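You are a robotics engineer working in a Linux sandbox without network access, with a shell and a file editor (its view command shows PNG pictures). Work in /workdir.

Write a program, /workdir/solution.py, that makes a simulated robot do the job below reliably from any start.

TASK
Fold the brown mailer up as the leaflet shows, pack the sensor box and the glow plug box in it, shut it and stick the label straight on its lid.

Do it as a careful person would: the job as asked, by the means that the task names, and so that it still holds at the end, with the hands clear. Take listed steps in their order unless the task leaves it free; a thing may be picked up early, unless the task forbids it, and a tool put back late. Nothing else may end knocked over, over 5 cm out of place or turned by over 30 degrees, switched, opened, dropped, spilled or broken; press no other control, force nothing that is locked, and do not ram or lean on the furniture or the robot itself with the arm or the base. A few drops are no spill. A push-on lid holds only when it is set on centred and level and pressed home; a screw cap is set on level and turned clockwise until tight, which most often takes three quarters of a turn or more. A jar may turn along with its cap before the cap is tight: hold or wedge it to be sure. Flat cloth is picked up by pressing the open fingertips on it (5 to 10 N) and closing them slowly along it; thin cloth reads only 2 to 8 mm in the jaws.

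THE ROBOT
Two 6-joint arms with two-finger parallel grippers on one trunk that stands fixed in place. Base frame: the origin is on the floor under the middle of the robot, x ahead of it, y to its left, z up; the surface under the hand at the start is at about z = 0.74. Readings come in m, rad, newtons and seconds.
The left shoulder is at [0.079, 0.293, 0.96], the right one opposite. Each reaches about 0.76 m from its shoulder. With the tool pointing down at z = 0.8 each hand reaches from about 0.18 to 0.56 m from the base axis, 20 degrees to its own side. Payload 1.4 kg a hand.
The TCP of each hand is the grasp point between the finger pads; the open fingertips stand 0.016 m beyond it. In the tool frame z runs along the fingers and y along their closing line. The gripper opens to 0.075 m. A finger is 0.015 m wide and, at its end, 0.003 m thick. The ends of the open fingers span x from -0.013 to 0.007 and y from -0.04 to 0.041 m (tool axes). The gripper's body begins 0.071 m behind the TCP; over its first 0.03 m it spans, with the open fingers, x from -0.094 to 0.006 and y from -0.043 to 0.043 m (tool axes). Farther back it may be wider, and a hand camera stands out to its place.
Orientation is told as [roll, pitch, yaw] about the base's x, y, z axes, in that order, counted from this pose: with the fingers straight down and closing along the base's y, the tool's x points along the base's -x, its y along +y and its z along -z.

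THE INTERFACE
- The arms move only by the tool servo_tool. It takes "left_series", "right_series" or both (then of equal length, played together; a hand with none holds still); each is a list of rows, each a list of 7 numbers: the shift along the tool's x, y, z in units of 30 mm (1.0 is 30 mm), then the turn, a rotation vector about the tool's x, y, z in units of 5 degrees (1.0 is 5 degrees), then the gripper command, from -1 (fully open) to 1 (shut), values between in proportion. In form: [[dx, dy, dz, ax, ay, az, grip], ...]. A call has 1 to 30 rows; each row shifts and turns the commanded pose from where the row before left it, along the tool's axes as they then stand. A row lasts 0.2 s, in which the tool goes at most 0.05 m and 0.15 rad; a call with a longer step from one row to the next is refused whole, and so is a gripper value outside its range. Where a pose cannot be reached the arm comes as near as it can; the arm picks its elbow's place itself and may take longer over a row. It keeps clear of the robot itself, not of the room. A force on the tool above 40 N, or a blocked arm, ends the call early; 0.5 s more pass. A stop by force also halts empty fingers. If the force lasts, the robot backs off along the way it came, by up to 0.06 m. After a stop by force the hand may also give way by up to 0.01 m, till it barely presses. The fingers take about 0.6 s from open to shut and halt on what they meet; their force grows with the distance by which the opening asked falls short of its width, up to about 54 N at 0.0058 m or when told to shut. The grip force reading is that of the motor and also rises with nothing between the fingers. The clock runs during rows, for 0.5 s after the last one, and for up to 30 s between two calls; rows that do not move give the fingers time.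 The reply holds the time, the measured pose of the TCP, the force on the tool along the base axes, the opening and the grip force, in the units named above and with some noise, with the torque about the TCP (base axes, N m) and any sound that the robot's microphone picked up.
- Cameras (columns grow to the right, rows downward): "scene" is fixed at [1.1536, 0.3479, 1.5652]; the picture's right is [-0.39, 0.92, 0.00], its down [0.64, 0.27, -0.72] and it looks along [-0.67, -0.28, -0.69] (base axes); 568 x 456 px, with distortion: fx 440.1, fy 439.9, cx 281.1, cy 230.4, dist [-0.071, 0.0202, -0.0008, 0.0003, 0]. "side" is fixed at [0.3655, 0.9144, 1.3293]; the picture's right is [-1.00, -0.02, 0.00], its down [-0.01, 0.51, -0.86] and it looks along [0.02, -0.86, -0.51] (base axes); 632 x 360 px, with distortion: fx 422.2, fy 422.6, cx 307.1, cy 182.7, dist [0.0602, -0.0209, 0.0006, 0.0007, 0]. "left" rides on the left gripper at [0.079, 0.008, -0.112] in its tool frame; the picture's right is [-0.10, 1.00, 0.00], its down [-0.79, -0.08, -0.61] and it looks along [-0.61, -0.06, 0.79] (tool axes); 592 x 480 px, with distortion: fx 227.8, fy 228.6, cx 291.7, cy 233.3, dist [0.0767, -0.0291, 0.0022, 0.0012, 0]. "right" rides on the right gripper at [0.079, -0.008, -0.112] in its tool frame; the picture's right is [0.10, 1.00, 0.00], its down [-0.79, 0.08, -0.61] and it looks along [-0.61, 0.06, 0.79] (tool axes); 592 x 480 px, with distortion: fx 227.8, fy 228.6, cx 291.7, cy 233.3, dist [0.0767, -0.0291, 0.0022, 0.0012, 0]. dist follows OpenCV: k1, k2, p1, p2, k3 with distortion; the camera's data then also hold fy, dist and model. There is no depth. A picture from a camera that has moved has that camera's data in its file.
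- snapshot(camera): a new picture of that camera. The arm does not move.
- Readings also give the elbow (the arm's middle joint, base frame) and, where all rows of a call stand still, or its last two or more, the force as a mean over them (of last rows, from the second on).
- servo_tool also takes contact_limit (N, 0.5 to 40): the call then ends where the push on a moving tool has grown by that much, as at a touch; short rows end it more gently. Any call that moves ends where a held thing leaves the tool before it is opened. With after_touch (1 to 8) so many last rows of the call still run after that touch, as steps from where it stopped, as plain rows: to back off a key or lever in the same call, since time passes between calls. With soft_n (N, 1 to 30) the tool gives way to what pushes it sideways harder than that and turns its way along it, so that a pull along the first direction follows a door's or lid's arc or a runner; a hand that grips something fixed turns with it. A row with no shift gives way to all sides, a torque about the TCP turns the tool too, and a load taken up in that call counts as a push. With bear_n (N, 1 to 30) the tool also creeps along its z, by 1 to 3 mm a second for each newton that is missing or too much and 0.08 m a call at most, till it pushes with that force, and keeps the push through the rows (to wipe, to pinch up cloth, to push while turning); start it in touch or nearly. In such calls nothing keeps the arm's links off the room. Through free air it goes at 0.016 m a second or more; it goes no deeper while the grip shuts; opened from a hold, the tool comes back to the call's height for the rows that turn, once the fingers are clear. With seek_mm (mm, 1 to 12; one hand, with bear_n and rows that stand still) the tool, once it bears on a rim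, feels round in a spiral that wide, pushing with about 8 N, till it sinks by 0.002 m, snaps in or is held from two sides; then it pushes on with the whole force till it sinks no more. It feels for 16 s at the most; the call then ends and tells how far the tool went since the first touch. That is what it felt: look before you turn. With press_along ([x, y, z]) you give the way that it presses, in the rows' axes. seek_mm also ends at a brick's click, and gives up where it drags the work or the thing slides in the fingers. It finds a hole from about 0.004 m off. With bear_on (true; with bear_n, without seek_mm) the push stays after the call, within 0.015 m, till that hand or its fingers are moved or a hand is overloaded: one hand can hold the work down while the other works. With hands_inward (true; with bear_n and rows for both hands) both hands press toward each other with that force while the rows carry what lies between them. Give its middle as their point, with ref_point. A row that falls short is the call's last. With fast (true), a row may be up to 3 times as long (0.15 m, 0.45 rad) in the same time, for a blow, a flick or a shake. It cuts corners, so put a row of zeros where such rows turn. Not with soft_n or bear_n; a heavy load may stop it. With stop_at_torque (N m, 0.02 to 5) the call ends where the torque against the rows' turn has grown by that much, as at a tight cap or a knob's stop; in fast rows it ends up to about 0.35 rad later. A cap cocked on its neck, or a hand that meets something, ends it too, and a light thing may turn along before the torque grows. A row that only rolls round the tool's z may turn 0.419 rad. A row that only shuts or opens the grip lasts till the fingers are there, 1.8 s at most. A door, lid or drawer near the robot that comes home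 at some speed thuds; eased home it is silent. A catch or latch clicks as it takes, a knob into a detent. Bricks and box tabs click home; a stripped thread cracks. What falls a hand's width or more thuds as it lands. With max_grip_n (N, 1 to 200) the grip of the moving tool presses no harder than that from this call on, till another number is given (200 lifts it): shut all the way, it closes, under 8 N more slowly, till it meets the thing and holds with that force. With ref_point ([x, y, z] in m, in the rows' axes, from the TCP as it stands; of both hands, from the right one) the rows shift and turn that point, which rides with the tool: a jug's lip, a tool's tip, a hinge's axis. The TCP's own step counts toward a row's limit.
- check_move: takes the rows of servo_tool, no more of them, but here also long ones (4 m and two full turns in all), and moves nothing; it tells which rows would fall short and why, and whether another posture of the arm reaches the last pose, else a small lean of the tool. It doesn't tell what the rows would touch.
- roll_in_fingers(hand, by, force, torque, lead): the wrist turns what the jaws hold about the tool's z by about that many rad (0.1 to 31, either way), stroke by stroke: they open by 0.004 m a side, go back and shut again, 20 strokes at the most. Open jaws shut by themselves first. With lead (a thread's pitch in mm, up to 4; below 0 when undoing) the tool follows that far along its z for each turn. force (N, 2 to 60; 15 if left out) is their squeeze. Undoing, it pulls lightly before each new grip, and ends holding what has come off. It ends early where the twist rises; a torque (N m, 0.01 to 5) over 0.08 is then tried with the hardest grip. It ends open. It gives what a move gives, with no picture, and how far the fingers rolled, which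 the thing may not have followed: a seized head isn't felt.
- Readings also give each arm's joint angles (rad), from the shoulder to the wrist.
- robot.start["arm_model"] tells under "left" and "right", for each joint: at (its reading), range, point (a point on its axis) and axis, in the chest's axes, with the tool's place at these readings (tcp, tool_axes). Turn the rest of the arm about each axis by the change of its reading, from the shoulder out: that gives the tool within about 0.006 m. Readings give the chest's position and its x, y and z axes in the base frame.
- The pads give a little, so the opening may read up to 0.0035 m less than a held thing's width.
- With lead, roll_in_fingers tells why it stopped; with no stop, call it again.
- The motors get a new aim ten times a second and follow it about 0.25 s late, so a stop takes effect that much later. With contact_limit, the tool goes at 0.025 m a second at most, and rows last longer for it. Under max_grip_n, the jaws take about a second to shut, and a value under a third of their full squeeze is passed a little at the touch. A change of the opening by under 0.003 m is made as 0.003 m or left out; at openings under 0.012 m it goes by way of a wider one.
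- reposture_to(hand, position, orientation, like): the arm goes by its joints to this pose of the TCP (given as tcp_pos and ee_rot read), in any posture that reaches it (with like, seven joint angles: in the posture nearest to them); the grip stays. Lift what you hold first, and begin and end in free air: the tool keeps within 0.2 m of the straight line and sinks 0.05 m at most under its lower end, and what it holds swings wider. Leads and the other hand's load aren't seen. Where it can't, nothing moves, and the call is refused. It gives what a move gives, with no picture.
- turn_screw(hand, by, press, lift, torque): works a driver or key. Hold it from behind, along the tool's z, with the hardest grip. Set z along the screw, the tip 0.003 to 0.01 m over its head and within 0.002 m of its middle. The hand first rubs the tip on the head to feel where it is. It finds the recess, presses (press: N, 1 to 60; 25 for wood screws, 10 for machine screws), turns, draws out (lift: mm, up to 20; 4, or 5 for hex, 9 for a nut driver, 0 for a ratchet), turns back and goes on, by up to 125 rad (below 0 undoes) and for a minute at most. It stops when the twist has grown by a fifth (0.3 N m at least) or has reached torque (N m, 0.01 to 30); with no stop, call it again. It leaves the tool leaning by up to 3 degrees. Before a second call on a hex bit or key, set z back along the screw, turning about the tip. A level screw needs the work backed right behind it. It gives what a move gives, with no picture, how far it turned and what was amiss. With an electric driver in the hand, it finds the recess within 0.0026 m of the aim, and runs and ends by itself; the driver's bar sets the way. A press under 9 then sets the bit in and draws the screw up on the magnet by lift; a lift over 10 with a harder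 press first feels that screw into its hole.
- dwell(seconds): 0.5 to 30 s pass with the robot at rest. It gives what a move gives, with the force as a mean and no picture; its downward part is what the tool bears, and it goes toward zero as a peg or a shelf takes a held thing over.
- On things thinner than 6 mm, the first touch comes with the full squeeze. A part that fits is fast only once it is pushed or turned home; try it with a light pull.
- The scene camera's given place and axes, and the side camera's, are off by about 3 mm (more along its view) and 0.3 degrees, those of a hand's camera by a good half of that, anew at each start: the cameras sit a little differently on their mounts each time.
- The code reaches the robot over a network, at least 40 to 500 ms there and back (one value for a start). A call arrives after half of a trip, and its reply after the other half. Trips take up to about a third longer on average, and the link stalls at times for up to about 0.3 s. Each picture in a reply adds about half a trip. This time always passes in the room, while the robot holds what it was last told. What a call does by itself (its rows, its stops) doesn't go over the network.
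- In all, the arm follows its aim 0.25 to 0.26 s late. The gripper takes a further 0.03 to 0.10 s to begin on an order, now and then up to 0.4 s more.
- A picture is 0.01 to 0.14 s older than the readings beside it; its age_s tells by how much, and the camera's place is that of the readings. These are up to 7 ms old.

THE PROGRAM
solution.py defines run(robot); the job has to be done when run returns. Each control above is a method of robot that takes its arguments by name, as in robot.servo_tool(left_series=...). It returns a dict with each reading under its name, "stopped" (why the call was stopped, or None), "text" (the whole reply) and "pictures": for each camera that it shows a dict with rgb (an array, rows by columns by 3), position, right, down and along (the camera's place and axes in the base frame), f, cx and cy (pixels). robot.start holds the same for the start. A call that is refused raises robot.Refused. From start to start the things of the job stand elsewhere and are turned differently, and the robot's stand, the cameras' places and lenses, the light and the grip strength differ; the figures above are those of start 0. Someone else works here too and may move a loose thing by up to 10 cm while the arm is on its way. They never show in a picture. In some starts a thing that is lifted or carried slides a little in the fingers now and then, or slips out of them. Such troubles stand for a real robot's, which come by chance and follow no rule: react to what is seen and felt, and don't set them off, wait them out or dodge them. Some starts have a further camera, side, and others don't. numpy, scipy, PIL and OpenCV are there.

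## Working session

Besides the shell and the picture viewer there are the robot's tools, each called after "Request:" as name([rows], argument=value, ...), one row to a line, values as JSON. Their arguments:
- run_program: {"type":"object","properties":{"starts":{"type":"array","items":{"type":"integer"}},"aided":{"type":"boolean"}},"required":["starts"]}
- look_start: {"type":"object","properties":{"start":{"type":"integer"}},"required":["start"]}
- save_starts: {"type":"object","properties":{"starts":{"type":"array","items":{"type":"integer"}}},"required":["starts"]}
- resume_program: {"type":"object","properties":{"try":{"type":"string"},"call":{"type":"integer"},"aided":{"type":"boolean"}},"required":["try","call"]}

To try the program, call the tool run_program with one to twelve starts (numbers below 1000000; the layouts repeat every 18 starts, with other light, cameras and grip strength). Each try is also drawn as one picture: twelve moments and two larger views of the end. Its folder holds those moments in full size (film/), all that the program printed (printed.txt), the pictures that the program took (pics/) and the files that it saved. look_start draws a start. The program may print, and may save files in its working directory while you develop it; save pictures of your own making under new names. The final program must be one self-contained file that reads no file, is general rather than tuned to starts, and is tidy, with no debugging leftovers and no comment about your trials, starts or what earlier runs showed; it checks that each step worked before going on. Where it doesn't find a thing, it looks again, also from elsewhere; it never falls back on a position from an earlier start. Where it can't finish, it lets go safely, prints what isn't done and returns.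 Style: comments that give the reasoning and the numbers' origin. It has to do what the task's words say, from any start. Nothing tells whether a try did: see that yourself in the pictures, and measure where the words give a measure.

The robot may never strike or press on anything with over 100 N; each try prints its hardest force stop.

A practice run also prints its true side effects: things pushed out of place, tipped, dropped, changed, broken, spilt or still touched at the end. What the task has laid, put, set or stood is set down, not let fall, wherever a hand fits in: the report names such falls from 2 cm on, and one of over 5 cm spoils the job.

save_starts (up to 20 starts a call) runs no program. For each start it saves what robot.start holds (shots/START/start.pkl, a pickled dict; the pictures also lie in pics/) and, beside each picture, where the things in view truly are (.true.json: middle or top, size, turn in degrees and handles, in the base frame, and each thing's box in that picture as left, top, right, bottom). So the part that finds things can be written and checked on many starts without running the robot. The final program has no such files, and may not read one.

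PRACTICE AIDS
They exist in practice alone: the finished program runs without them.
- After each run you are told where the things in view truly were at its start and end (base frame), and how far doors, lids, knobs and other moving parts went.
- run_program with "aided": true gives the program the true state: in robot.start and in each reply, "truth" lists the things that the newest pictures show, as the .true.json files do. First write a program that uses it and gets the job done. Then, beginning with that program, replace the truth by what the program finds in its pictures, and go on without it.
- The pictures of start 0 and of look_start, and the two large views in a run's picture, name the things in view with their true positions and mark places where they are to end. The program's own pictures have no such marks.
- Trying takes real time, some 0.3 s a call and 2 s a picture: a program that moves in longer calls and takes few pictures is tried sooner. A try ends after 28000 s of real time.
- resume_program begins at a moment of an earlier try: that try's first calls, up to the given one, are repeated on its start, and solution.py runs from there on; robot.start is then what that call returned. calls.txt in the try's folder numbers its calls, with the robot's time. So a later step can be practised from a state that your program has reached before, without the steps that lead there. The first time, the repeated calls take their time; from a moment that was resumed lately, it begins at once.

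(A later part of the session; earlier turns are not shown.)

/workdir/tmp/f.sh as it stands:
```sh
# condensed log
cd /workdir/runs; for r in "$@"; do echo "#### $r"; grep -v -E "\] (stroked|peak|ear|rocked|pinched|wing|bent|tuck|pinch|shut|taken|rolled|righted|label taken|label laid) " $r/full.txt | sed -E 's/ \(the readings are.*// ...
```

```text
truly, parts that move: brown mailer left inner wall turns from 90 (shut) to 0 (open) degrees: 0 at the start, 0 to 113.4 on the way, 101.6 at the end; brown mailer left wall top turns from 90 (shut) to 0 (open) degrees: 0 at the start, -0.2 to 80.6 on the way, 77.7 at the end; brown mailer right front ear turns from 90 (shut) to 0 (open) degrees: -0 at the start, -27.1 to 147.1 on the way, 89.5 at the end; brown mailer front wall turns from 90 (shut) to 0 (open) degrees: 0 at the start, 0 to 146.2 on the way, 89.3 at the end; brown mailer left outer wall turns from 90 (shut) to 0 (open) degrees: -0 at the start, -0.1 to 90.4 on the way, 89.7 at the end; brown mailer left front ear turns from 90 (shut) to 0 (open) degrees: -0 at the start, -27.1 to 143 on the way, 89.5 at the end; brown mailer right outer wall turns from 90 (shut) to 0 (open) degrees: -0 at the start, -0.2 to 90.4 on the way, 89.6 at the end; brown mailer left back ear turns from 90 (shut) to 0 (open) degrees: 0 at the start, -18.4 to 138.7 on the way, 89.5 at the end
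NO SIDE
label on lid None
label on lid [21.6  2.  -2.3]
finished 889 1348.3

start 129: the program ran to its end; ended at 1004 s after 603 calls; force stops 0; side effects: none; picture: runs/073_start129/film.png
truly, at the start (base frame, m): brown mailer middle [0.439, 0.108, 0.741], turned -64.0 degrees; sensor box middle [0.507, 0.553, 0.75], turned 140.0 degrees; brown mailer inside top [0.443, 0.11, 0.743], turned -64.0 degrees; glow plug box middle [0.398, 0.463, 0.749], turned 75.0 degrees; label middle [0.38, -0.268, 0.815], turned -92.0 degrees; brown mailer left inner wall middle [0.352, 0.288, 0.741], turned to 0.0 degrees (shut 90.0, open 0.0); brown mailer front wall middle [0.361, 0.07, 0.741], turned to 0.0 degrees (shut 90.0, open 0.0); brown mailer left wall top middle [0.367, 0.256, 0.741], turned to 0.0 degrees (shut 90.0, open 0.0); brown mailer right front ear middle [0.411, -0.032, 0.741], turned to -0.0 degrees (shut 90.0, open 0.0); brown mailer left outer wall middle [0.384, 0.222, 0.741], turned to -0.0 degrees (shut 90.0, open 0.0); brown mailer left front ear middle [0.312, 0.173, 0.741], turned to -0.0 degrees (shut 90.0, open 0.0); brown mailer left back ear middle [0.467, 0.248, 0.741], turned to 0.0 degrees (shut 90.0, open 0.0); brown mailer right outer wall middle [0.495, -0.006, 0.741], turned to -0.0 degrees (shut 90.0, open 0.0); brown mailer right wall top middle [0.511, -0.039, 0.741], turned to 0.0 degrees (shut 90.0, open 0.0); brown mailer left lid wing middle [0.548, 0.28, 0.741], turned to 0.0 degrees (shut 90.0, open 0.0); brown mailer right inner wall middle [0.527, -0.072, 0.741], turned to 0.0 degrees (shut 90.0, open 0.0)
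truly, at the end (base frame, m): brown mailer middle [0.446, 0.089, 0.741], turned -66.0 degrees; sensor box middle [0.507, 0.553, 0.75], turned 140.0 degrees; brown mailer inside top [0.449, 0.091, 0.743], turned -66.0 degrees; glow plug box middle [0.313, 0.505, 0.749], turned 91.0 degrees; label middle [0.38, -0.268, 0.815], turned -92.0 degrees; brown mailer left wall top middle [0.39, 0.213, 0.797], turned to 34.7 degrees (shut 90.0, open 0.0); brown mailer left lid wing middle [0.473, 0.219, 0.858], turned to 0.1 degrees (shut 90.0, open 0.0); label feeder middle [0.423, -0.269, 0.777], turned -92.0 degrees; brown mailer left inner wall middle [0.403, 0.185, 0.813], turned to 72.7 degrees (shut 90.0, open 0.0); brown mailer left outer wall middle [0.399, 0.193, 0.768], turned to 51.5 degrees (shut 90.0, open 0.0); brown mailer left front ear middle [0.38, 0.159, 0.774], turned to 87.9 degrees (shut 90.0, open 0.0); brown mailer left back ear middle [0.441, 0.189, 0.778], turned to 82.9 degrees (shut 90.0, open 0.0); brown mailer tuck flap middle [0.525, 0.125, 0.939], turned to 16.9 degrees (shut 90.0, open 0.0); brown mailer lid middle [0.517, 0.122, 0.858], turned to -1.4 degrees (shut 90.0, open 0.0); brown mailer front wall middle [0.396, 0.067, 0.775], turned to 88.0 degrees (shut 90.0, open 0.0); brown mailer back wall middle [0.501, 0.114, 0.775], turned to 78.9 degrees (shut 90.0, open 0.0)
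truly, parts that move: brown mailer left inner wall turns from 90 (shut) to 0 (open) degrees: 0 at the start, 0 to 130.3 on the way, 72.7 at the end; brown mailer front wall turns from 90 (shut) to 0 (open) degrees: 0 at the start, 0 to 146.9 on the way, 88 at the end; brown mailer left wall top turns from 90 (shut) to 0 (open) degrees: 0 at the start, -0.5 to 61.2 on the way, 34.7 at the end; brown mailer right front ear turns from 90 (shut) to 0 (open) degrees: -0 at the start, -27.9 to -0 on the way, -13 at the end; brown mailer left outer wall turns from 90 (shut) to 0 (open) degrees: -0 at the start, -0.1 to 90.5 on the way, 51.5 at the end; brown mailer left front ear turns from 90 (shut) to 0 (open) degrees: -0 at the start, -27.9 to 148.1 on the way, 87.9 at the end; brown mailer left back ear turns from 90 (shut) to 0 (open) degrees: 0 at the start, -20 to 139.9 on the way, 82.9 at the end; brown mailer right outer wall turns from 90 (shut) to 0 (open) degrees: -0 at the start, -0.2 to 0.7 on the way, 0.3 at the end
FAILED rolling the left wall did not succeed ['rolling the left wall']
finished 603 1003.4

start 130: the program ran to its end; ended at 1160 s after 954 calls; force stops 0; side effects: none; picture: runs/073_start130/film.png
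truly, at the start (base frame, m): brown mailer middle [0.407, 0.008, 0.741], turned -65.0 degrees; sensor box middle [0.34, 0.43, 0.75], turned -40.0 degrees; brown mailer inside top [0.41, 0.01, 0.743], turned -65.0 degrees; glow plug box middle [0.443, 0.277, 0.749], turned -174.0 degrees; label middle [0.366, -0.357, 0.815], turned -97.0 degrees; brown mailer right front ear middle [0.376, -0.131, 0.741], turned to -0.0 degrees (shut 90.0, open 0.0); brown mailer front wall middle [0.327, -0.029, 0.741], turned to 0.0 degrees (shut 90.0, open 0.0); brown mailer right outer wall middle [0.46, -0.107, 0.741], turned to -0.0 degrees (shut 90.0, open 0.0); brown mailer right wall top middle [0.475, -0.141, 0.741], turned to 0.0 degrees (shut 90.0, open 0.0); brown mailer left wall top middle [0.338, 0.157, 0.741], turned to 0.0 degrees (shut 90.0, open 0.0); brown mailer left inner wall middle [0.323, 0.19, 0.741], turned to 0.0 degrees (shut 90.0, open 0.0); brown mailer left outer wall middle [0.353, 0.123, 0.741], turned to -0.0 degrees (shut 90.0, open 0.0); brown mailer right inner wall middle [0.491, -0.174, 0.741], turned to 0.0 degrees (shut 90.0, open 0.0); brown mailer left front ear middle [0.281, 0.075, 0.741], turned to -0.0 degrees (shut 90.0, open 0.0); brown mailer right back ear middle [0.533, -0.059, 0.741], turned to 0.0 degrees (shut 90.0, open 0.0); brown mailer left back ear middle [0.437, 0.148, 0.741], turned to 0.0 degrees (shut 90.0, open 0.0)
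truly, at the end (base frame, m): brown mailer middle [0.371, 0.044, 0.741], turned -51.0 degrees; label middle [0.39, 0.028, 0.808], turned -52.0 degrees; label feeder middle [0.409, -0.362, 0.777], turned -97.0 degrees; brown mailer left wall top middle [0.315, 0.114, 0.809], turned to 77.3 degrees (shut 90.0, open 0.0); brown mailer left outer wall middle [0.313, 0.116, 0.775], turned to 89.7 degrees (shut 90.0, open 0.0); brown mailer left inner wall middle [0.317, 0.111, 0.777], turned to 102.0 degrees (shut 90.0, open 0.0); brown mailer left lid wing middle [0.323, 0.106, 0.782], turned to 96.5 degrees (shut 90.0, open 0.0); brown mailer lid middle [0.372, 0.044, 0.806], turned to 91.5 degrees (shut 90.0, open 0.0); brown mailer back wall middle [0.413, 0.077, 0.775], turned to 91.1 degrees (shut 90.0, open 0.0); brown mailer right front ear middle [0.404, -0.046, 0.774], turned to 89.5 degrees (shut 90.0, open 0.0); brown mailer right wall top middle [0.428, -0.027, 0.809], turned to 84.1 degrees (shut 90.0, open 0.0); brown mailer tuck flap middle [0.331, 0.011, 0.774], turned to 88.1 degrees (shut 90.0, open 0.0); brown mailer front wall middle [0.329, 0.009, 0.775], turned to 89.3 degrees (shut 90.0, open 0.0); brown mailer right outer wall middle [0.43, -0.029, 0.775], turned to 89.6 degrees (shut 90.0, open 0.0); brown mailer right inner wall middle [0.426, -0.024, 0.776], turned to 95.3 degrees (shut 90.0, open 0.0); brown mailer right lid wing middle [0.422, -0.017, 0.782], turned to 97.3 degrees (shut 90.0, open 0.0)
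truly, parts that move: brown mailer right front ear turns from 90 (shut) to 0 (open) degrees: -0 at the start, -27.9 to 149.6 on the way, 89.5 at the end; brown mailer front wall turns from 90 (shut) to 0 (open) degrees: 0 at the start, 0 to 147.1 on the way, 89.3 at the end; brown mailer right outer wall turns from 90 (shut) to 0 (open) degrees: -0 at the start, -0.1 to 90.4 on the way, 89.6 at the end; brown mailer right wall top turns from 90 (shut) to 0 (open) degrees: 0 at the start, -2.2 to 98.4 on the way, 84.1 at the end; brown mailer left wall top turns from 90 (shut) to 0 (open) degrees: 0 at the start, -0.2 to 84 on the way, 77.3 at the end; brown mailer left inner wall turns from 90 (shut) to 0 (open) degrees: 0 at the start, 0 to 109 on the way, 102 at the end; brown mailer left outer wall turns from 90 (shut) to 0 (open) degrees: -0 at the start, -0 to 90.4 on the way, 89.7 at the end; brown mailer right inner wall turns from 90 (shut) to 0 (open) degrees: 0 at the start, 0 to 100.8 on the way, 95.3 at the end
label on lid None
label on lid [23.4  4.  -1.6]
finished 954 1159.8

start 132: the program ran to its end; ended at 1281 s after 962 calls; force stops 0; side effects: none; picture: runs/073_start132/film.png
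truly, at the start (base frame, m): brown mailer middle [0.544, 0.076, 0.741], turned 35.0 degrees; sensor box middle [0.696, 0.415, 0.75], turned 102.0 degrees; brown mailer inside top [0.542, 0.08, 0.743], turned 35.0 degrees; glow plug box middle [0.434, 0.455, 0.749], turned -153.0 degrees; label middle [0.419, -0.304, 0.815], turned -55.0 degrees; brown mailer left inner wall middle [0.381, -0.039, 0.741], turned to 0.0 degrees (shut 90.0, open 0.0); brown mailer left wall top middle [0.411, -0.018, 0.741], turned to 0.0 degrees (shut 90.0, open 0.0); brown mailer left lid wing middle [0.357, 0.156, 0.741], turned to 0.0 degrees (shut 90.0, open 0.0); brown mailer left back ear middle [0.402, 0.081, 0.741], turned to 0.0 degrees (shut 90.0, open 0.0); brown mailer tuck flap middle [0.396, 0.285, 0.741], turned to -0.0 degrees (shut 90.0, open 0.0); brown mailer left outer wall middle [0.441, 0.003, 0.741], turned to -0.0 degrees (shut 90.0, open 0.0); brown mailer lid middle [0.444, 0.218, 0.741], turned to -0.0 degrees (shut 90.0, open 0.0); brown mailer back wall middle [0.494, 0.148, 0.741], turned to -0.0 degrees (shut 90.0, open 0.0); brown mailer left front ear middle [0.501, -0.06, 0.741], turned to -0.0 degrees (shut 90.0, open 0.0); brown mailer right lid wing middle [0.531, 0.28, 0.741], turned to 0.0 degrees (shut 90.0, open 0.0); brown mailer right back ear middle [0.587, 0.213, 0.741], turned to 0.0 degrees (shut 90.0, open 0.0)
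truly, at the end (base frame, m): brown mailer middle [0.401, -0.045, 0.741], turned -45.0 degrees; label middle [0.414, -0.057, 0.808], turned -45.0 degrees; label feeder middle [0.454, -0.279, 0.777], turned -55.0 degrees; brown mailer front wall middle [0.362, -0.083, 0.775], turned to 89.3 degrees (shut 90.0, open 0.0); brown mailer right wall top middle [0.465, -0.109, 0.809], turned to 82.0 degrees (shut 90.0, open 0.0); brown mailer tuck flap middle [0.364, -0.081, 0.774], turned to 88.1 degrees (shut 90.0, open 0.0); brown mailer right outer wall middle [0.467, -0.111, 0.775], turned to 89.6 degrees (shut 90.0, open 0.0); brown mailer right inner wall middle [0.462, -0.106, 0.777], turned to 97.3 degrees (shut 90.0, open 0.0); brown mailer lid middle [0.401, -0.044, 0.806], turned to 91.5 degrees (shut 90.0, open 0.0); brown mailer left wall top middle [0.337, 0.019, 0.809], turned to 83.4 degrees (shut 90.0, open 0.0); brown mailer left outer wall middle [0.335, 0.022, 0.775], turned to 89.6 degrees (shut 90.0, open 0.0); brown mailer left inner wall middle [0.34, 0.017, 0.776], turned to 96.0 degrees (shut 90.0, open 0.0); brown mailer left lid wing middle [0.346, 0.013, 0.782], turned to 96.5 degrees (shut 90.0, open 0.0); brown mailer back wall middle [0.439, -0.007, 0.775], turned to 91.1 degrees (shut 90.0, open 0.0)
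truly, parts that move: brown mailer left inner wall turns from 90 (shut) to 0 (open) degrees: 0 at the start, 0 to 99.5 on the way, 96 at the end; brown mailer left wall top turns from 90 (shut) to 0 (open) degrees: 0 at the start, -0.2 to 94 on the way, 83.4 at the end; brown mailer left lid wing turns from 90 (shut) to 0 (open) degrees: 0 at the start, 0 to 163 on the way, 96.5 at the end; brown mailer left back ear turns from 90 (shut) to 0 (open) degrees: 0 at the start, -22.7 to 143.2 on the way, 89.5 at the end; brown mailer tuck flap turns from 90 (shut) to 0 (open) degrees: -0 at the start, -0 to 115.2 on the way, 88.1 at the end; brown mailer left outer wall turns from 90 (shut) to 0 (open) degrees: -0 at the start, -0.2 to 90.4 on the way, 89.6 at the end; brown mailer lid turns from 90 (shut) to 0 (open) degrees: -0 at the start, -19.8 to 91.5 on the way, 91.5 at the end; brown mailer back wall turns from 90 (shut) to 0 (open) degrees: -0 at the start, -0 to 144.7 on the way, 91.1 at the end
label on lid None
label on lid [18.4  0.  -0. ]
finished 962 1280.8

start 133: the program ran to its end; ended at 1511 s after 968 calls; force stops 0; side effects: none; picture: runs/073_start133/film.png
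truly, at the start (base frame, m): brown mailer middle [0.376, 0.196, 0.741], turned -132.0 degrees; sensor box middle [0.447, 0.45, 0.75], turned -117.0 degrees; brown mailer inside top [0.379, 0.193, 0.743], turned -132.0 degrees; glow plug box middle [0.27, 0.425, 0.749], turned -67.0 degrees; label middle [0.455, -0.189, 0.815], turned -115.0 degrees; brown mailer right inner wall middle [0.243, 0.046, 0.741], turned to 0.0 degrees (shut 90.0, open 0.0); brown mailer right wall top middle [0.267, 0.073, 0.741], turned to 0.0 degrees (shut 90.0, open 0.0); brown mailer right outer wall middle [0.292, 0.101, 0.741], turned to -0.0 degrees (shut 90.0, open 0.0); brown mailer left front ear middle [0.388, 0.338, 0.741], turned to -0.0 degrees (shut 90.0, open 0.0); brown mailer front wall middle [0.311, 0.254, 0.741], turned to 0.0 degrees (shut 90.0, open 0.0); brown mailer right back ear middle [0.365, 0.053, 0.741], turned to 0.0 degrees (shut 90.0, open 0.0); brown mailer right front ear middle [0.236, 0.168, 0.741], turned to -0.0 degrees (shut 90.0, open 0.0); brown mailer left outer wall middle [0.461, 0.29, 0.741], turned to -0.0 degrees (shut 90.0, open 0.0); brown mailer right lid wing middle [0.434, 0.0, 0.741], turned to 0.0 degrees (shut 90.0, open 0.0); brown mailer left wall top middle [0.485, 0.318, 0.741], turned to 0.0 degrees (shut 90.0, open 0.0); brown mailer back wall middle [0.442, 0.137, 0.741], turned to -0.0 degrees (shut 90.0, open 0.0)
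truly, at the end (base frame, m): glow plug box middle [0.31, -0.004, 0.752], turned -88.0 degrees; label middle [0.353, -0.038, 0.817], turned -85.0 degrees; brown mailer right wall top middle [0.353, -0.107, 0.809], turned to 89.0 degrees (shut 90.0, open 0.0); brown mailer right lid wing middle [0.351, -0.097, 0.791], turned to 94.7 degrees (shut 90.0, open 0.0); brown mailer right outer wall middle [0.354, -0.111, 0.775], turned to 89.6 degrees (shut 90.0, open 0.0); label feeder middle [0.494, -0.207, 0.777], turned -115.0 degrees; brown mailer left wall top middle [0.338, 0.072, 0.809], turned to 82.0 degrees (shut 90.0, open 0.0); brown mailer left outer wall middle [0.338, 0.076, 0.775], turned to 89.6 degrees (shut 90.0, open 0.0); brown mailer left inner wall middle [0.339, 0.069, 0.776], turned to 97.3 degrees (shut 90.0, open 0.0); brown mailer left lid wing middle [0.339, 0.057, 0.792], turned to 106.8 degrees (shut 90.0, open 0.0); brown mailer lid middle [0.348, -0.017, 0.816], turned to 82.0 degrees (shut 90.0, open 0.0); brown mailer tuck flap middle [0.296, -0.022, 0.793], turned to 96.6 degrees (shut 90.0, open 0.0); brown mailer front wall middle [0.292, -0.022, 0.775], turned to 89.6 degrees (shut 90.0, open 0.0); brown mailer back wall middle [0.4, -0.013, 0.775], turned to 90.1 degrees (shut 90.0, open 0.0)
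truly, parts that move: brown mailer right inner wall turns from 90 (shut) to 0 (open) degrees: 0 at the start, 0 to 96.5 on the way, 90.4 at the end; brown mailer right wall top turns from 90 (shut) to 0 (open) degrees: 0 at the start, -0.3 to 99.1 on the way, 89 at the end; brown mailer right outer wall turns from 90 (shut) to 0 (open) degrees: -0 at the start, -0 to 90.4 on the way, 89.6 at the end; brown mailer left front ear turns from 90 (shut) to 0 (open) degrees: -0 at the start, -27.5 to 147.4 on the way, 89.5 at the end; brown mailer front wall turns from 90 (shut) to 0 (open) degrees: 0 at the start, 0 to 146.4 on the way, 89.6 at the end; brown mailer right back ear turns from 90 (shut) to 0 (open) degrees: 0 at the start, -21.9 to 141.5 on the way, 89.5 at the end; brown mailer right front ear turns from 90 (shut) to 0 (open) degrees: -0 at the start, -27.5 to 149 on the way, 89.5 at the end; brown mailer left outer wall turns from 90 (shut) to 0 (open) degrees: -0 at the start, -0.1 to 90.4 on the way, 89.6 at the end
label on lid None
label on lid [21.6 12.2 -0.7]
finished 968 1511.1

start 135: the program ran to its end; ended at 1299 s after 990 calls; force stops 0; side effects: none; picture: runs/073_start135/film.png
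truly, at the start (base frame, m): brown mailer middle [0.319, 0.133, 0.741], turned 150.0 degrees; sensor box middle [0.363, 0.41, 0.75], turned 86.0 degrees; brown mailer inside top [0.317, 0.13, 0.743], turned 150.0 degrees; glow plug box middle [0.433, 0.286, 0.749], turned 165.0 degrees; label middle [0.516, -0.295, 0.815], turned -128.0 degrees; brown mailer lid middle [0.231, -0.016, 0.741], turned to -0.0 degrees (shut 90.0, open 0.0); brown mailer left lid wing middle [0.323, -0.07, 0.741], turned to 0.0 degrees (shut 90.0, open 0.0); brown mailer back wall middle [0.275, 0.057, 0.741], turned to -0.0 degrees (shut 90.0, open 0.0); brown mailer left back ear middle [0.373, 0.001, 0.741], turned to 0.0 degrees (shut 90.0, open 0.0); brown mailer tuck flap middle [0.189, -0.087, 0.741], turned to -0.0 degrees (shut 90.0, open 0.0); brown mailer right lid wing middle [0.139, 0.038, 0.741], turned to -0.0 degrees (shut 90.0, open 0.0); brown mailer right front ear middle [0.265, 0.265, 0.741], turned to -0.0 degrees (shut 90.0, open 0.0); brown mailer right back ear middle [0.177, 0.117, 0.741], turned to -0.0 degrees (shut 90.0, open 0.0); brown mailer left outer wall middle [0.428, 0.069, 0.741], turned to -0.0 degrees (shut 90.0, open 0.0); brown mailer front wall middle [0.363, 0.208, 0.741], turned to -0.0 degrees (shut 90.0, open 0.0); brown mailer right outer wall middle [0.21, 0.197, 0.741], turned to -0.0 degrees (shut 90.0, open 0.0)
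truly, at the end (base frame, m): brown mailer middle [0.388, 0.05, 0.741], turned -105.0 degrees; sensor box middle [0.412, 0.053, 0.753], turned -105.0 degrees; brown mailer inside top [0.392, 0.049, 0.743], turned -105.0 degrees; glow plug box middle [0.363, 0.063, 0.752], turned 75.0 degrees; label middle [0.39, 0.028, 0.808], turned -105.0 degrees; brown mailer left wall top middle [0.411, 0.138, 0.809], turned to 81.8 degrees (shut 90.0, open 0.0); brown mailer left front ear middle [0.382, 0.145, 0.774], turned to 89.5 degrees (shut 90.0, open 0.0); brown mailer left outer wall middle [0.412, 0.141, 0.775], turned to 89.6 degrees (shut 90.0, open 0.0); brown mailer left inner wall middle [0.41, 0.134, 0.777], turned to 97.5 degrees (shut 90.0, open 0.0); brown mailer left lid wing middle [0.41, 0.127, 0.782], turned to 95.8 degrees (shut 90.0, open 0.0); brown mailer left back ear middle [0.44, 0.13, 0.773], turned to 89.5 degrees (shut 90.0, open 0.0); label feeder middle [0.55, -0.321, 0.777], turned -128.0 degrees; brown mailer front wall middle [0.336, 0.064, 0.775], turned to 89.3 degrees (shut 90.0, open 0.0); brown mailer tuck flap middle [0.339, 0.064, 0.774], turned to 88.1 degrees (shut 90.0, open 0.0); brown mailer lid middle [0.389, 0.05, 0.806], turned to 91.5 degrees (shut 90.0, open 0.0); brown mailer right wall top middle [0.365, -0.037, 0.809], turned to 82.2 degrees (shut 90.0, open 0.0)
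truly, parts that move: brown mailer lid turns from 90 (shut) to 0 (open) degrees: -0 at the start, -18.2 to 91.5 on the way, 91.5 at the end; brown mailer left lid wing turns from 90 (shut) to 0 (open) degrees: 0 at the start, 0 to 161.2 on the way, 95.8 at the end; brown mailer back wall turns from 90 (shut) to 0 (open) degrees: -0 at the start, -0 to 143.7 on the way, 91.1 at the end; brown mailer left back ear turns from 90 (shut) to 0 (open) degrees: 0 at the start, -20.2 to 146.6 on the way, 89.5 at the end; brown mailer tuck flap turns from 90 (shut) to 0 (open) degrees: -0 at the start, -0.4 to 114.7 on the way, 88.1 at the end; brown mailer right lid wing turns from 90 (shut) to 0 (open) degrees: -0 at the start, -6.2 to 163.6 on the way, 97.2 at the end; brown mailer right front ear turns from 90 (shut) to 0 (open) degrees: -0 at the start, -27.9 to 147.4 on the way, 89.5 at the end; brown mailer right back ear turns from 90 (shut) to 0 (open) degrees: -0 at the start, -8.8 to 141.5 on the way, 89.5 at the end
NO SIDE
label on lid None
label on lid [21.6  6.6 -0.3]
finished 990 1298.6

start 136: the program ran to its end; ended at 1304 s after 939 calls; force stops 0; side effects: none; picture: runs/073_start136/film.png
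truly, at the start (base frame, m): brown mailer middle [0.285, -0.061, 0.741], turned -148.0 degrees; sensor box middle [0.282, 0.24, 0.75], turned 53.0 degrees; brown mailer inside top [0.287, -0.064, 0.743], turned -148.0 degrees; glow plug box middle [0.355, 0.123, 0.749], turned -44.0 degrees; label middle [0.313, -0.495, 0.815], turned -87.0 degrees; brown mailer right lid wing middle [0.286, -0.264, 0.741], turned to 0.0 degrees (shut 90.0, open 0.0); brown mailer left front ear middle [0.337, 0.072, 0.741], turned to -0.0 degrees (shut 90.0, open 0.0); brown mailer lid middle [0.377, -0.208, 0.741], turned to -0.0 degrees (shut 90.0, open 0.0); brown mailer right back ear middle [0.234, -0.194, 0.741], turned to 0.0 degrees (shut 90.0, open 0.0); brown mailer back wall middle [0.332, -0.135, 0.741], turned to -0.0 degrees (shut 90.0, open 0.0); brown mailer tuck flap middle [0.42, -0.278, 0.741], turned to -0.0 degrees (shut 90.0, open 0.0); brown mailer front wall middle [0.239, 0.013, 0.741], turned to 0.0 degrees (shut 90.0, open 0.0); brown mailer left outer wall middle [0.393, 0.006, 0.741], turned to -0.0 degrees (shut 90.0, open 0.0); brown mailer left wall top middle [0.424, 0.026, 0.741], turned to 0.0 degrees (shut 90.0, open 0.0); brown mailer left inner wall middle [0.455, 0.045, 0.741], turned to 0.0 degrees (shut 90.0, open 0.0); brown mailer right outer wall middle [0.177, -0.128, 0.741], turned to -0.0 degrees (shut 90.0, open 0.0)
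truly, at the end (base frame, m): label middle [0.422, 0.001, 0.808], turned -47.0 degrees; label feeder middle [0.356, -0.492, 0.777], turned -87.0 degrees; brown mailer left wall top middle [0.343, 0.084, 0.809], turned to 83.2 degrees (shut 90.0, open 0.0); brown mailer left outer wall middle [0.341, 0.086, 0.775], turned to 89.6 degrees (shut 90.0, open 0.0); brown mailer left inner wall middle [0.346, 0.081, 0.776], turned to 96.2 degrees (shut 90.0, open 0.0); brown mailer right front ear middle [0.443, -0.069, 0.774], turned to 89.5 degrees (shut 90.0, open 0.0); brown mailer right wall top middle [0.466, -0.049, 0.809], turned to 84.7 degrees (shut 90.0, open 0.0); brown mailer back wall middle [0.444, 0.054, 0.775], turned to 91.1 degrees (shut 90.0, open 0.0); brown mailer lid middle [0.405, 0.018, 0.806], turned to 91.4 degrees (shut 90.0, open 0.0); brown mailer front wall middle [0.364, -0.019, 0.775], turned to 89.3 degrees (shut 90.0, open 0.0); brown mailer tuck flap middle [0.367, -0.017, 0.774], turned to 88.2 degrees (shut 90.0, open 0.0); brown mailer right outer wall middle [0.468, -0.051, 0.775], turned to 89.6 degrees (shut 90.0, open 0.0); brown mailer right inner wall middle [0.463, -0.046, 0.776], turned to 94.7 degrees (shut 90.0, open 0.0); brown mailer right lid wing middle [0.46, -0.04, 0.782], turned to 94.9 degrees (shut 90.0, open 0.0)
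truly, parts that move: brown mailer right lid wing turns from 90 (shut) to 0 (open) degrees: 0 at the start, -8.8 to 161.5 on the way, 94.9 at the end; brown mailer left front ear turns from 90 (shut) to 0 (open) degrees: -0 at the start, -27.9 to 143.3 on the way, 89.5 at the end; brown mailer lid turns from 90 (shut) to 0 (open) degrees: -0 at the start, -15.4 to 91.5 on the way, 91.4 at the end; brown mailer right back ear turns from 90 (shut) to 0 (open) degrees: 0 at the start, -10.5 to 145.4 on the way, 89.5 at the end; brown mailer back wall turns from 90 (shut) to 0 (open) degrees: -0 at the start, -0.1 to 144.8 on the way, 91.1 at the end; brown mailer tuck flap turns from 90 (shut) to 0 (open) degrees: -0 at the start, -0 to 122.1 on the way, 88.2 at the end; brown mailer front wall turns from 90 (shut) to 0 (open) degrees: 0 at the start, 0 to 146.9 on the way, 89.3 at the end; brown mailer left outer wall turns from 90 (shut) to 0 (open) degrees: -0 at the start, -0 to 90.4 on the way, 89.6 at the end
label on lid None
label on lid [24.   1.4 -0.7]
finished 939 1303.8

start 138: the program ran to its end; ended at 1142 s after 909 calls; force stops 0; side effects: none; picture: runs/073_start138/film.png
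truly, at the start (base frame, m): brown mailer middle [0.444, 0.037, 0.741], turned 103.0 degrees; sensor box middle [0.489, 0.314, 0.75], turned -175.0 degrees; brown mailer inside top [0.44, 0.036, 0.743], turned 103.0 degrees; glow plug box middle [0.577, 0.424, 0.749], turned -36.0 degrees; label middle [0.518, -0.312, 0.815], turned -56.0 degrees; brown mailer left lid wing middle [0.3, -0.107, 0.741], turned to 0.0 degrees (shut 90.0, open 0.0); brown mailer right back ear middle [0.334, 0.127, 0.741], turned to 0.0 degrees (shut 90.0, open 0.0); brown mailer lid middle [0.275, -0.003, 0.741], turned to -0.0 degrees (shut 90.0, open 0.0); brown mailer right lid wing middle [0.251, 0.101, 0.741], turned to 0.0 degrees (shut 90.0, open 0.0); brown mailer tuck flap middle [0.195, -0.022, 0.741], turned to -0.0 degrees (shut 90.0, open 0.0); brown mailer left back ear middle [0.387, -0.094, 0.741], turned to 0.0 degrees (shut 90.0, open 0.0); brown mailer right wall top middle [0.406, 0.196, 0.741], turned to 0.0 degrees (shut 90.0, open 0.0); brown mailer right inner wall middle [0.398, 0.231, 0.741], turned to 0.0 degrees (shut 90.0, open 0.0); brown mailer right outer wall middle [0.415, 0.16, 0.741], turned to -0.0 degrees (shut 90.0, open 0.0); brown mailer back wall middle [0.359, 0.016, 0.741], turned to -0.0 degrees (shut 90.0, open 0.0); brown mailer left outer wall middle [0.473, -0.087, 0.741], turned to -0.0 degrees (shut 90.0, open 0.0)
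truly, at the end (base frame, m): brown mailer middle [0.395, 0.005, 0.741], turned -53.0 degrees; sensor box middle [0.406, 0.026, 0.753], turned 127.0 degrees; brown mailer inside top [0.398, 0.007, 0.743], turned -53.0 degrees; glow plug box middle [0.365, -0.002, 0.752], turned -53.0 degrees; label middle [0.405, -0.01, 0.808], turned -54.0 degrees; brown mailer left wall top middle [0.34, 0.077, 0.809], turned to 78.7 degrees (shut 90.0, open 0.0); brown mailer left back ear middle [0.364, 0.094, 0.773], turned to 89.5 degrees (shut 90.0, open 0.0); brown mailer left outer wall middle [0.338, 0.079, 0.775], turned to 89.7 degrees (shut 90.0, open 0.0); brown mailer left inner wall middle [0.342, 0.074, 0.777], turned to 100.6 degrees (shut 90.0, open 0.0); label feeder middle [0.554, -0.288, 0.777], turned -56.0 degrees; brown mailer left lid wing middle [0.347, 0.07, 0.782], turned to 94.5 degrees (shut 90.0, open 0.0); brown mailer left front ear middle [0.316, 0.058, 0.774], turned to 89.5 degrees (shut 90.0, open 0.0); brown mailer right front ear middle [0.425, -0.085, 0.774], turned to 89.5 degrees (shut 90.0, open 0.0); brown mailer right wall top middle [0.449, -0.067, 0.809], turned to 82.7 degrees (shut 90.0, open 0.0); brown mailer right outer wall middle [0.451, -0.07, 0.775], turned to 89.6 degrees (shut 90.0, open 0.0); brown mailer right inner wall middle [0.447, -0.064, 0.776], turned to 96.7 degrees (shut 90.0, open 0.0)
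truly, parts that move: brown mailer left lid wing turns from 90 (shut) to 0 (open) degrees: 0 at the start, 0 to 162.2 on the way, 94.5 at the end; brown mailer right back ear turns from 90 (shut) to 0 (open) degrees: 0 at the start, -6.8 to 143.2 on the way, 89.5 at the end; brown mailer lid turns from 90 (shut) to 0 (open) degrees: -0 at the start, -16.8 to 91.5 on the way, 91.5 at the end; brown mailer right lid wing turns from 90 (shut) to 0 (open) degrees: 0 at the start, -5.1 to 161 on the way, 95.3 at the end; brown mailer tuck flap turns from 90 (shut) to 0 (open) degrees: -0 at the start, -0 to 115.2 on the way, 88.1 at the end; brown mailer left back ear turns from 90 (shut) to 0 (open) degrees: 0 at the start, -17.6 to 139.5 on the way, 89.5 at the end; brown mailer right wall top turns from 90 (shut) to 0 (open) degrees: 0 at the start, -0.3 to 99.5 on the way, 82.7 at the end; brown mailer right inner wall turns from 90 (shut) to 0 (open) degrees: 0 at the start, 0 to 106.2 on the way, 96.7 at the end
NO SIDE
label on lid None
label on lid [17.6 -1.4 -0.9]
finished 909 1141.8

start 140: the program ran to its end; ended at 1773 s after 1226 calls; force stops 0; side effects: none; picture: runs/073_start140/film.png
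truly, at the start (base frame, m): brown mailer middle [0.279, 0.078, 0.741], turned -88.0 degrees; sensor box middle [0.359, 0.337, 0.75], turned -100.0 degrees; brown mailer inside top [0.283, 0.078, 0.743], turned -88.0 degrees; glow plug box middle [0.516, 0.302, 0.749], turned -65.0 degrees; label middle [0.427, -0.219, 0.815], turned -110.0 degrees; brown mailer left inner wall middle [0.271, 0.278, 0.741], turned to 0.0 degrees (shut 90.0, open 0.0); brown mailer left wall top middle [0.272, 0.241, 0.741], turned to 0.0 degrees (shut 90.0, open 0.0); brown mailer left back ear middle [0.36, 0.195, 0.741], turned to 0.0 degrees (shut 90.0, open 0.0); brown mailer left outer wall middle [0.274, 0.205, 0.741], turned to -0.0 degrees (shut 90.0, open 0.0); brown mailer right outer wall middle [0.283, -0.049, 0.741], turned to -0.0 degrees (shut 90.0, open 0.0); brown mailer left lid wing middle [0.448, 0.191, 0.741], turned to 0.0 degrees (shut 90.0, open 0.0); brown mailer right wall top middle [0.285, -0.086, 0.741], turned to 0.0 degrees (shut 90.0, open 0.0); brown mailer right inner wall middle [0.286, -0.122, 0.741], turned to 0.0 degrees (shut 90.0, open 0.0); brown mailer right front ear middle [0.197, -0.039, 0.741], turned to -0.0 degrees (shut 90.0, open 0.0); brown mailer left front ear middle [0.188, 0.188, 0.741], turned to -0.0 degrees (shut 90.0, open 0.0); brown mailer right back ear middle [0.369, -0.033, 0.741], turned to 0.0 degrees (shut 90.0, open 0.0)
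truly, at the end (base frame, m): label middle [0.367, 0.041, 0.808], turned -104.0 degrees; brown mailer left wall top middle [0.392, 0.15, 0.809], turned to 83.8 degrees (shut 90.0, open 0.0); label feeder middle [0.468, -0.233, 0.777], turned -110.0 degrees; brown mailer left outer wall middle [0.392, 0.153, 0.775], turned to 89.6 degrees (shut 90.0, open 0.0); brown mailer left inner wall middle [0.391, 0.146, 0.776], turned to 95.5 degrees (shut 90.0, open 0.0); brown mailer left lid wing middle [0.39, 0.139, 0.782], turned to 96.8 degrees (shut 90.0, open 0.0); brown mailer front wall middle [0.317, 0.076, 0.775], turned to 89.3 degrees (shut 90.0, open 0.0); brown mailer lid middle [0.37, 0.062, 0.806], turned to 91.5 degrees (shut 90.0, open 0.0); brown mailer tuck flap middle [0.32, 0.075, 0.774], turned to 88.1 degrees (shut 90.0, open 0.0); brown mailer right wall top middle [0.348, -0.025, 0.809], turned to 86.7 degrees (shut 90.0, open 0.0); brown mailer right outer wall middle [0.347, -0.028, 0.775], turned to 89.6 degrees (shut 90.0, open 0.0); brown mailer back wall middle [0.422, 0.05, 0.775], turned to 91.1 degrees (shut 90.0, open 0.0); brown mailer right inner wall middle [0.349, -0.021, 0.776], turned to 92.7 degrees (shut 90.0, open 0.0); brown mailer right lid wing middle [0.352, -0.015, 0.782], turned to 96.4 degrees (shut 90.0, open 0.0)
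truly, parts that move: brown mailer left inner wall turns from 90 (shut) to 0 (open) degrees: 0 at the start, 0 to 105.2 on the way, 95.5 at the end; brown mailer left wall top turns from 90 (shut) to 0 (open) degrees: 0 at the start, -0.3 to 91.4 on the way, 83.8 at the end; brown mailer left back ear turns from 90 (shut) to 0 (open) degrees: 0 at the start, -21.2 to 143.7 on the way, 89.5 at the end; brown mailer left outer wall turns from 90 (shut) to 0 (open) degrees: -0 at the start, -0.1 to 90.4 on the way, 89.6 at the end; brown mailer right outer wall turns from 90 (shut) to 0 (open) degrees: -0 at the start, -0.1 to 90.4 on the way, 89.6 at the end; brown mailer left lid wing turns from 90 (shut) to 0 (open) degrees: 0 at the start, 0 to 162.8 on the way, 96.8 at the end; brown mailer right wall top turns from 90 (shut) to 0 (open) degrees: 0 at the start, -0.2 to 99.2 on the way, 86.7 at the end; brown mailer right inner wall turns from 90 (shut) to 0 (open) degrees: 0 at the start, -0.1 to 98.7 on the way, 92.7 at the end
label on lid None
label on lid [21.4  2.  -0.3]
finished 1226 1773.0

start 141: the program ran to its end; ended at 1141 s after 868 calls; force stops 0; side effects: none; picture: runs/073_start141/film.png
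truly, at the start (base frame, m): brown mailer middle [0.37, 0.092, 0.741], turned -111.0 degrees; sensor box middle [0.577, 0.22, 0.75], turned -171.0 degrees; brown mailer inside top [0.374, 0.091, 0.743], turned -111.0 degrees; glow plug box middle [0.314, 0.385, 0.749], turned -64.0 degrees; label middle [0.415, -0.325, 0.815], turned -85.0 degrees; brown mailer right wall top middle [0.311, -0.061, 0.741], turned to 0.0 degrees (shut 90.0, open 0.0); brown mailer right inner wall middle [0.298, -0.094, 0.741], turned to 0.0 degrees (shut 90.0, open 0.0); brown mailer right outer wall middle [0.324, -0.026, 0.741], turned to -0.0 degrees (shut 90.0, open 0.0); brown mailer right back ear middle [0.41, -0.045, 0.741], turned to 0.0 degrees (shut 90.0, open 0.0); brown mailer left front ear middle [0.33, 0.229, 0.741], turned to -0.0 degrees (shut 90.0, open 0.0); brown mailer right front ear middle [0.249, 0.017, 0.741], turned to -0.0 degrees (shut 90.0, open 0.0); brown mailer left outer wall middle [0.415, 0.211, 0.741], turned to -0.0 degrees (shut 90.0, open 0.0); brown mailer right lid wing middle [0.494, -0.069, 0.741], turned to 0.0 degrees (shut 90.0, open 0.0); brown mailer left wall top middle [0.428, 0.245, 0.741], turned to 0.0 degrees (shut 90.0, open 0.0); brown mailer front wall middle [0.288, 0.124, 0.741], turned to 0.0 degrees (shut 90.0, open 0.0); brown mailer left inner wall middle [0.441, 0.279, 0.741], turned to 0.0 degrees (shut 90.0, open 0.0)
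truly, at the end (base frame, m): brown mailer middle [0.39, 0.067, 0.741], turned -42.0 degrees; sensor box middle [0.399, 0.088, 0.753], turned 138.0 degrees; brown mailer inside top [0.392, 0.07, 0.743], turned -42.0 degrees; glow plug box middle [0.367, 0.05, 0.752], turned -43.0 degrees; label middle [0.406, 0.054, 0.808], turned -40.0 degrees; label feeder middle [0.458, -0.322, 0.777], turned -85.0 degrees; brown mailer left wall top middle [0.323, 0.127, 0.809], turned to 81.8 degrees (shut 90.0, open 0.0); brown mailer left back ear middle [0.343, 0.149, 0.773], turned to 89.5 degrees (shut 90.0, open 0.0); brown mailer left outer wall middle [0.32, 0.129, 0.775], turned to 89.6 degrees (shut 90.0, open 0.0); brown mailer left inner wall middle [0.326, 0.125, 0.777], turned to 97.6 degrees (shut 90.0, open 0.0); brown mailer left lid wing middle [0.332, 0.121, 0.782], turned to 96.6 degrees (shut 90.0, open 0.0); brown mailer left front ear middle [0.302, 0.105, 0.774], turned to 89.5 degrees (shut 90.0, open 0.0); brown mailer back wall middle [0.425, 0.106, 0.775], turned to 91.1 degrees (shut 90.0, open 0.0); brown mailer lid middle [0.39, 0.067, 0.806], turned to 91.5 degrees (shut 90.0, open 0.0); brown mailer tuck flap middle [0.355, 0.029, 0.774], turned to 88.1 degrees (shut 90.0, open 0.0); brown mailer front wall middle [0.353, 0.026, 0.775], turned to 89.3 degrees (shut 90.0, open 0.0)
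truly, parts that move: brown mailer right wall top turns from 90 (shut) to 0 (open) degrees: 0 at the start, -0.4 to 98.2 on the way, 84.8 at the end; brown mailer right inner wall turns from 90 (shut) to 0 (open) degrees: 0 at the start, 0 to 96.4 on the way, 94.6 at the end; brown mailer right outer wall turns from 90 (shut) to 0 (open) degrees: -0 at the start, -0.3 to 90.4 on the way, 89.6 at the end; brown mailer right back ear turns from 90 (shut) to 0 (open) degrees: 0 at the start, -10.3 to 138.9 on the way, 89.5 at the end; brown mailer left front ear turns from 90 (shut) to 0 (open) degrees: -0 at the start, -27.9 to 147.1 on the way, 89.5 at the end; brown mailer right front ear turns from 90 (shut) to 0 (open) degrees: -0 at the start, -27.9 to 145.6 on the way, 89.5 at the end; brown mailer left outer wall turns from 90 (shut) to 0 (open) degrees: -0 at the start, -0 to 90.4 on the way, 89.6 at the end; brown mailer right lid wing turns from 90 (shut) to 0 (open) degrees: 0 at the start, -8.4 to 159.9 on the way, 94.8 at the end
NO SIDE
label on lid None
label on lid [20.6  2.   1.8]
finished 868 1140.8
```

```bash
cd /workdir && cat tmp/g.sh && sh tmp/g.sh 073_start129 2>/dev/null | cut -c1-400
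```

```text
# only what is unusual
cd /workdir; for r in "$@"; do sh tmp/f.sh $r 9999 | sed -E 's/ PLACE\(-?1?[0-9],-?1?[0-9],-?[01]\.[0-9]\)//g; s/ \[[0-9]+\] glance (left|right) 1 ?(front=[0-9]+ )?/ /g; s/ [LR](T=82|I=97)//g; s/ +/ /g' ; done
#### 073_start129
 table 0.235 0.720 [32] label (381,-267,-93) err (1,1,-1) [32] glow (402,467,75) err (4,4,-0) [32] sens (512,555,141) err (5,2,1) [32] cal (442,110,-64) easel [811. 85.4 -0.5]
 == moving glow plug box out of way [36] glow (402,468,74) err (4,5,-1) [55] look 0.98 (442,110,-64) [55] glow (317,509,90) err (4,4,-1)
 == lifting front flap's edge to [412.5 120. ] -15 lifting front flap's edge: arm would touch robot [72] look 0.98 
 == lifting front flap's edge to [412.5 120. ] -15 [83] look 0.98 (410,119,-22) [99] look 0.95 (412,122,-22) front=14 
 == lifting tuck flap's edge [114] look 0.97 (413,118,-21) front=13 tuck=15 
 == raising back wall to [412.5 120. ] -15 room 1.06 [125] look 0.98 (410,120,-15) LFE=3 [179] look 0.82 (412,115,-15) back=85 tuck=19 LFE=-0 LBE=-8 RBE=-9 
 == raising front wall [214] look 0.97 (411,114,-15) front=88 back=81 tuck=16 LFE=-15 RFE=-9 
 == lifting right inner flap's edge to [475. 80.] -70 [235] look 0.97 (472,81,-70) RFE=-13 [251] look 0.93 RI=15 
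 == lifting left inner flap's edge [267] look 0.90 (478,70,-71) LI=9 RI=12 
 == lifting left inner flap's edge [282] look 0.90 LI=23 RBE=-6 RI=12 
 == folding left front ear [316] look 0.94 LFE=89 RI=11 
 == folding left back ear [340] look 0.91 back=78 LBE=80 RBE=-10 RW=-3 
 == rolling left wall [386] !! (left hand): held thing left tool; commanded pose is now measured one [392] !! (left hand): held thing left tool; commanded pose is now measured one [404] look 0.94 lid=-3 LO=53 LT=32 LI=89 !LI=89(74) [408] look 0.94 !LI=89(74)
 == rolling left wall [433] !! (left hand): held thing left tool; commanded pose is now measured one [436] !! (left hand): held thing left tool; commanded pose is now measured one [440] !! (left hand): held thing left tool; commanded pose is now measured one [452] look 0.93 LFE=96 LT=20 LI=101 RBE=-7 !LFE=96(88) !LT=20(35) !LI=101(74) [456] look 0.93 LBE=72 !LFE=96(88) !LBE=72(83) !LT=18(35) !LI=1
 == rolling left wall [480] !! (left hand): held thing left tool; commanded pose is now measured one [481] !! (left hand): held thing left tool; commanded pose is now measured one [486] !! (left hand): held thing left tool; commanded pose is now measured one [497] look 0.88 (467,80,-68) LFE=96 LBE=71 LT=79 LI=96 RI=12 !LFE=96(88) !LBE=71(83) !LT=79(35) !LI=96(74) TILT 1 [502] PEER left [427.5 179.
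 == rolling left wall [522] !! (left hand): held thing left tool; commanded pose is now measured one [528] !! (left hand): held thing left tool; commanded pose is now measured one [530] !! (left hand): held thing left tool; commanded pose is now measured one [538] !! (left hand): held thing left tool; commanded pose is now measured one [546] look 0.89 (459,82,-68) LBE=71 LT=87 LI=99 RI=12 !LBE=71(
 == rolling left wall [571] !! (left hand): held thing left tool; commanded pose is now measured one [575] !! (left hand): held thing left tool; commanded pose is now measured one [578] !! (left hand): held thing left tool; commanded pose is now measured one [591] look 0.92 (448,87,-66) LFE=79 LBE=71 LT=72 LI=27 !LFE=79(88) !LBE=71(83) !LT=72(35) !LI=27(74) TILT 1 [595] look 0.92 !LFE=79(88) !LBE=
#### 9999
```

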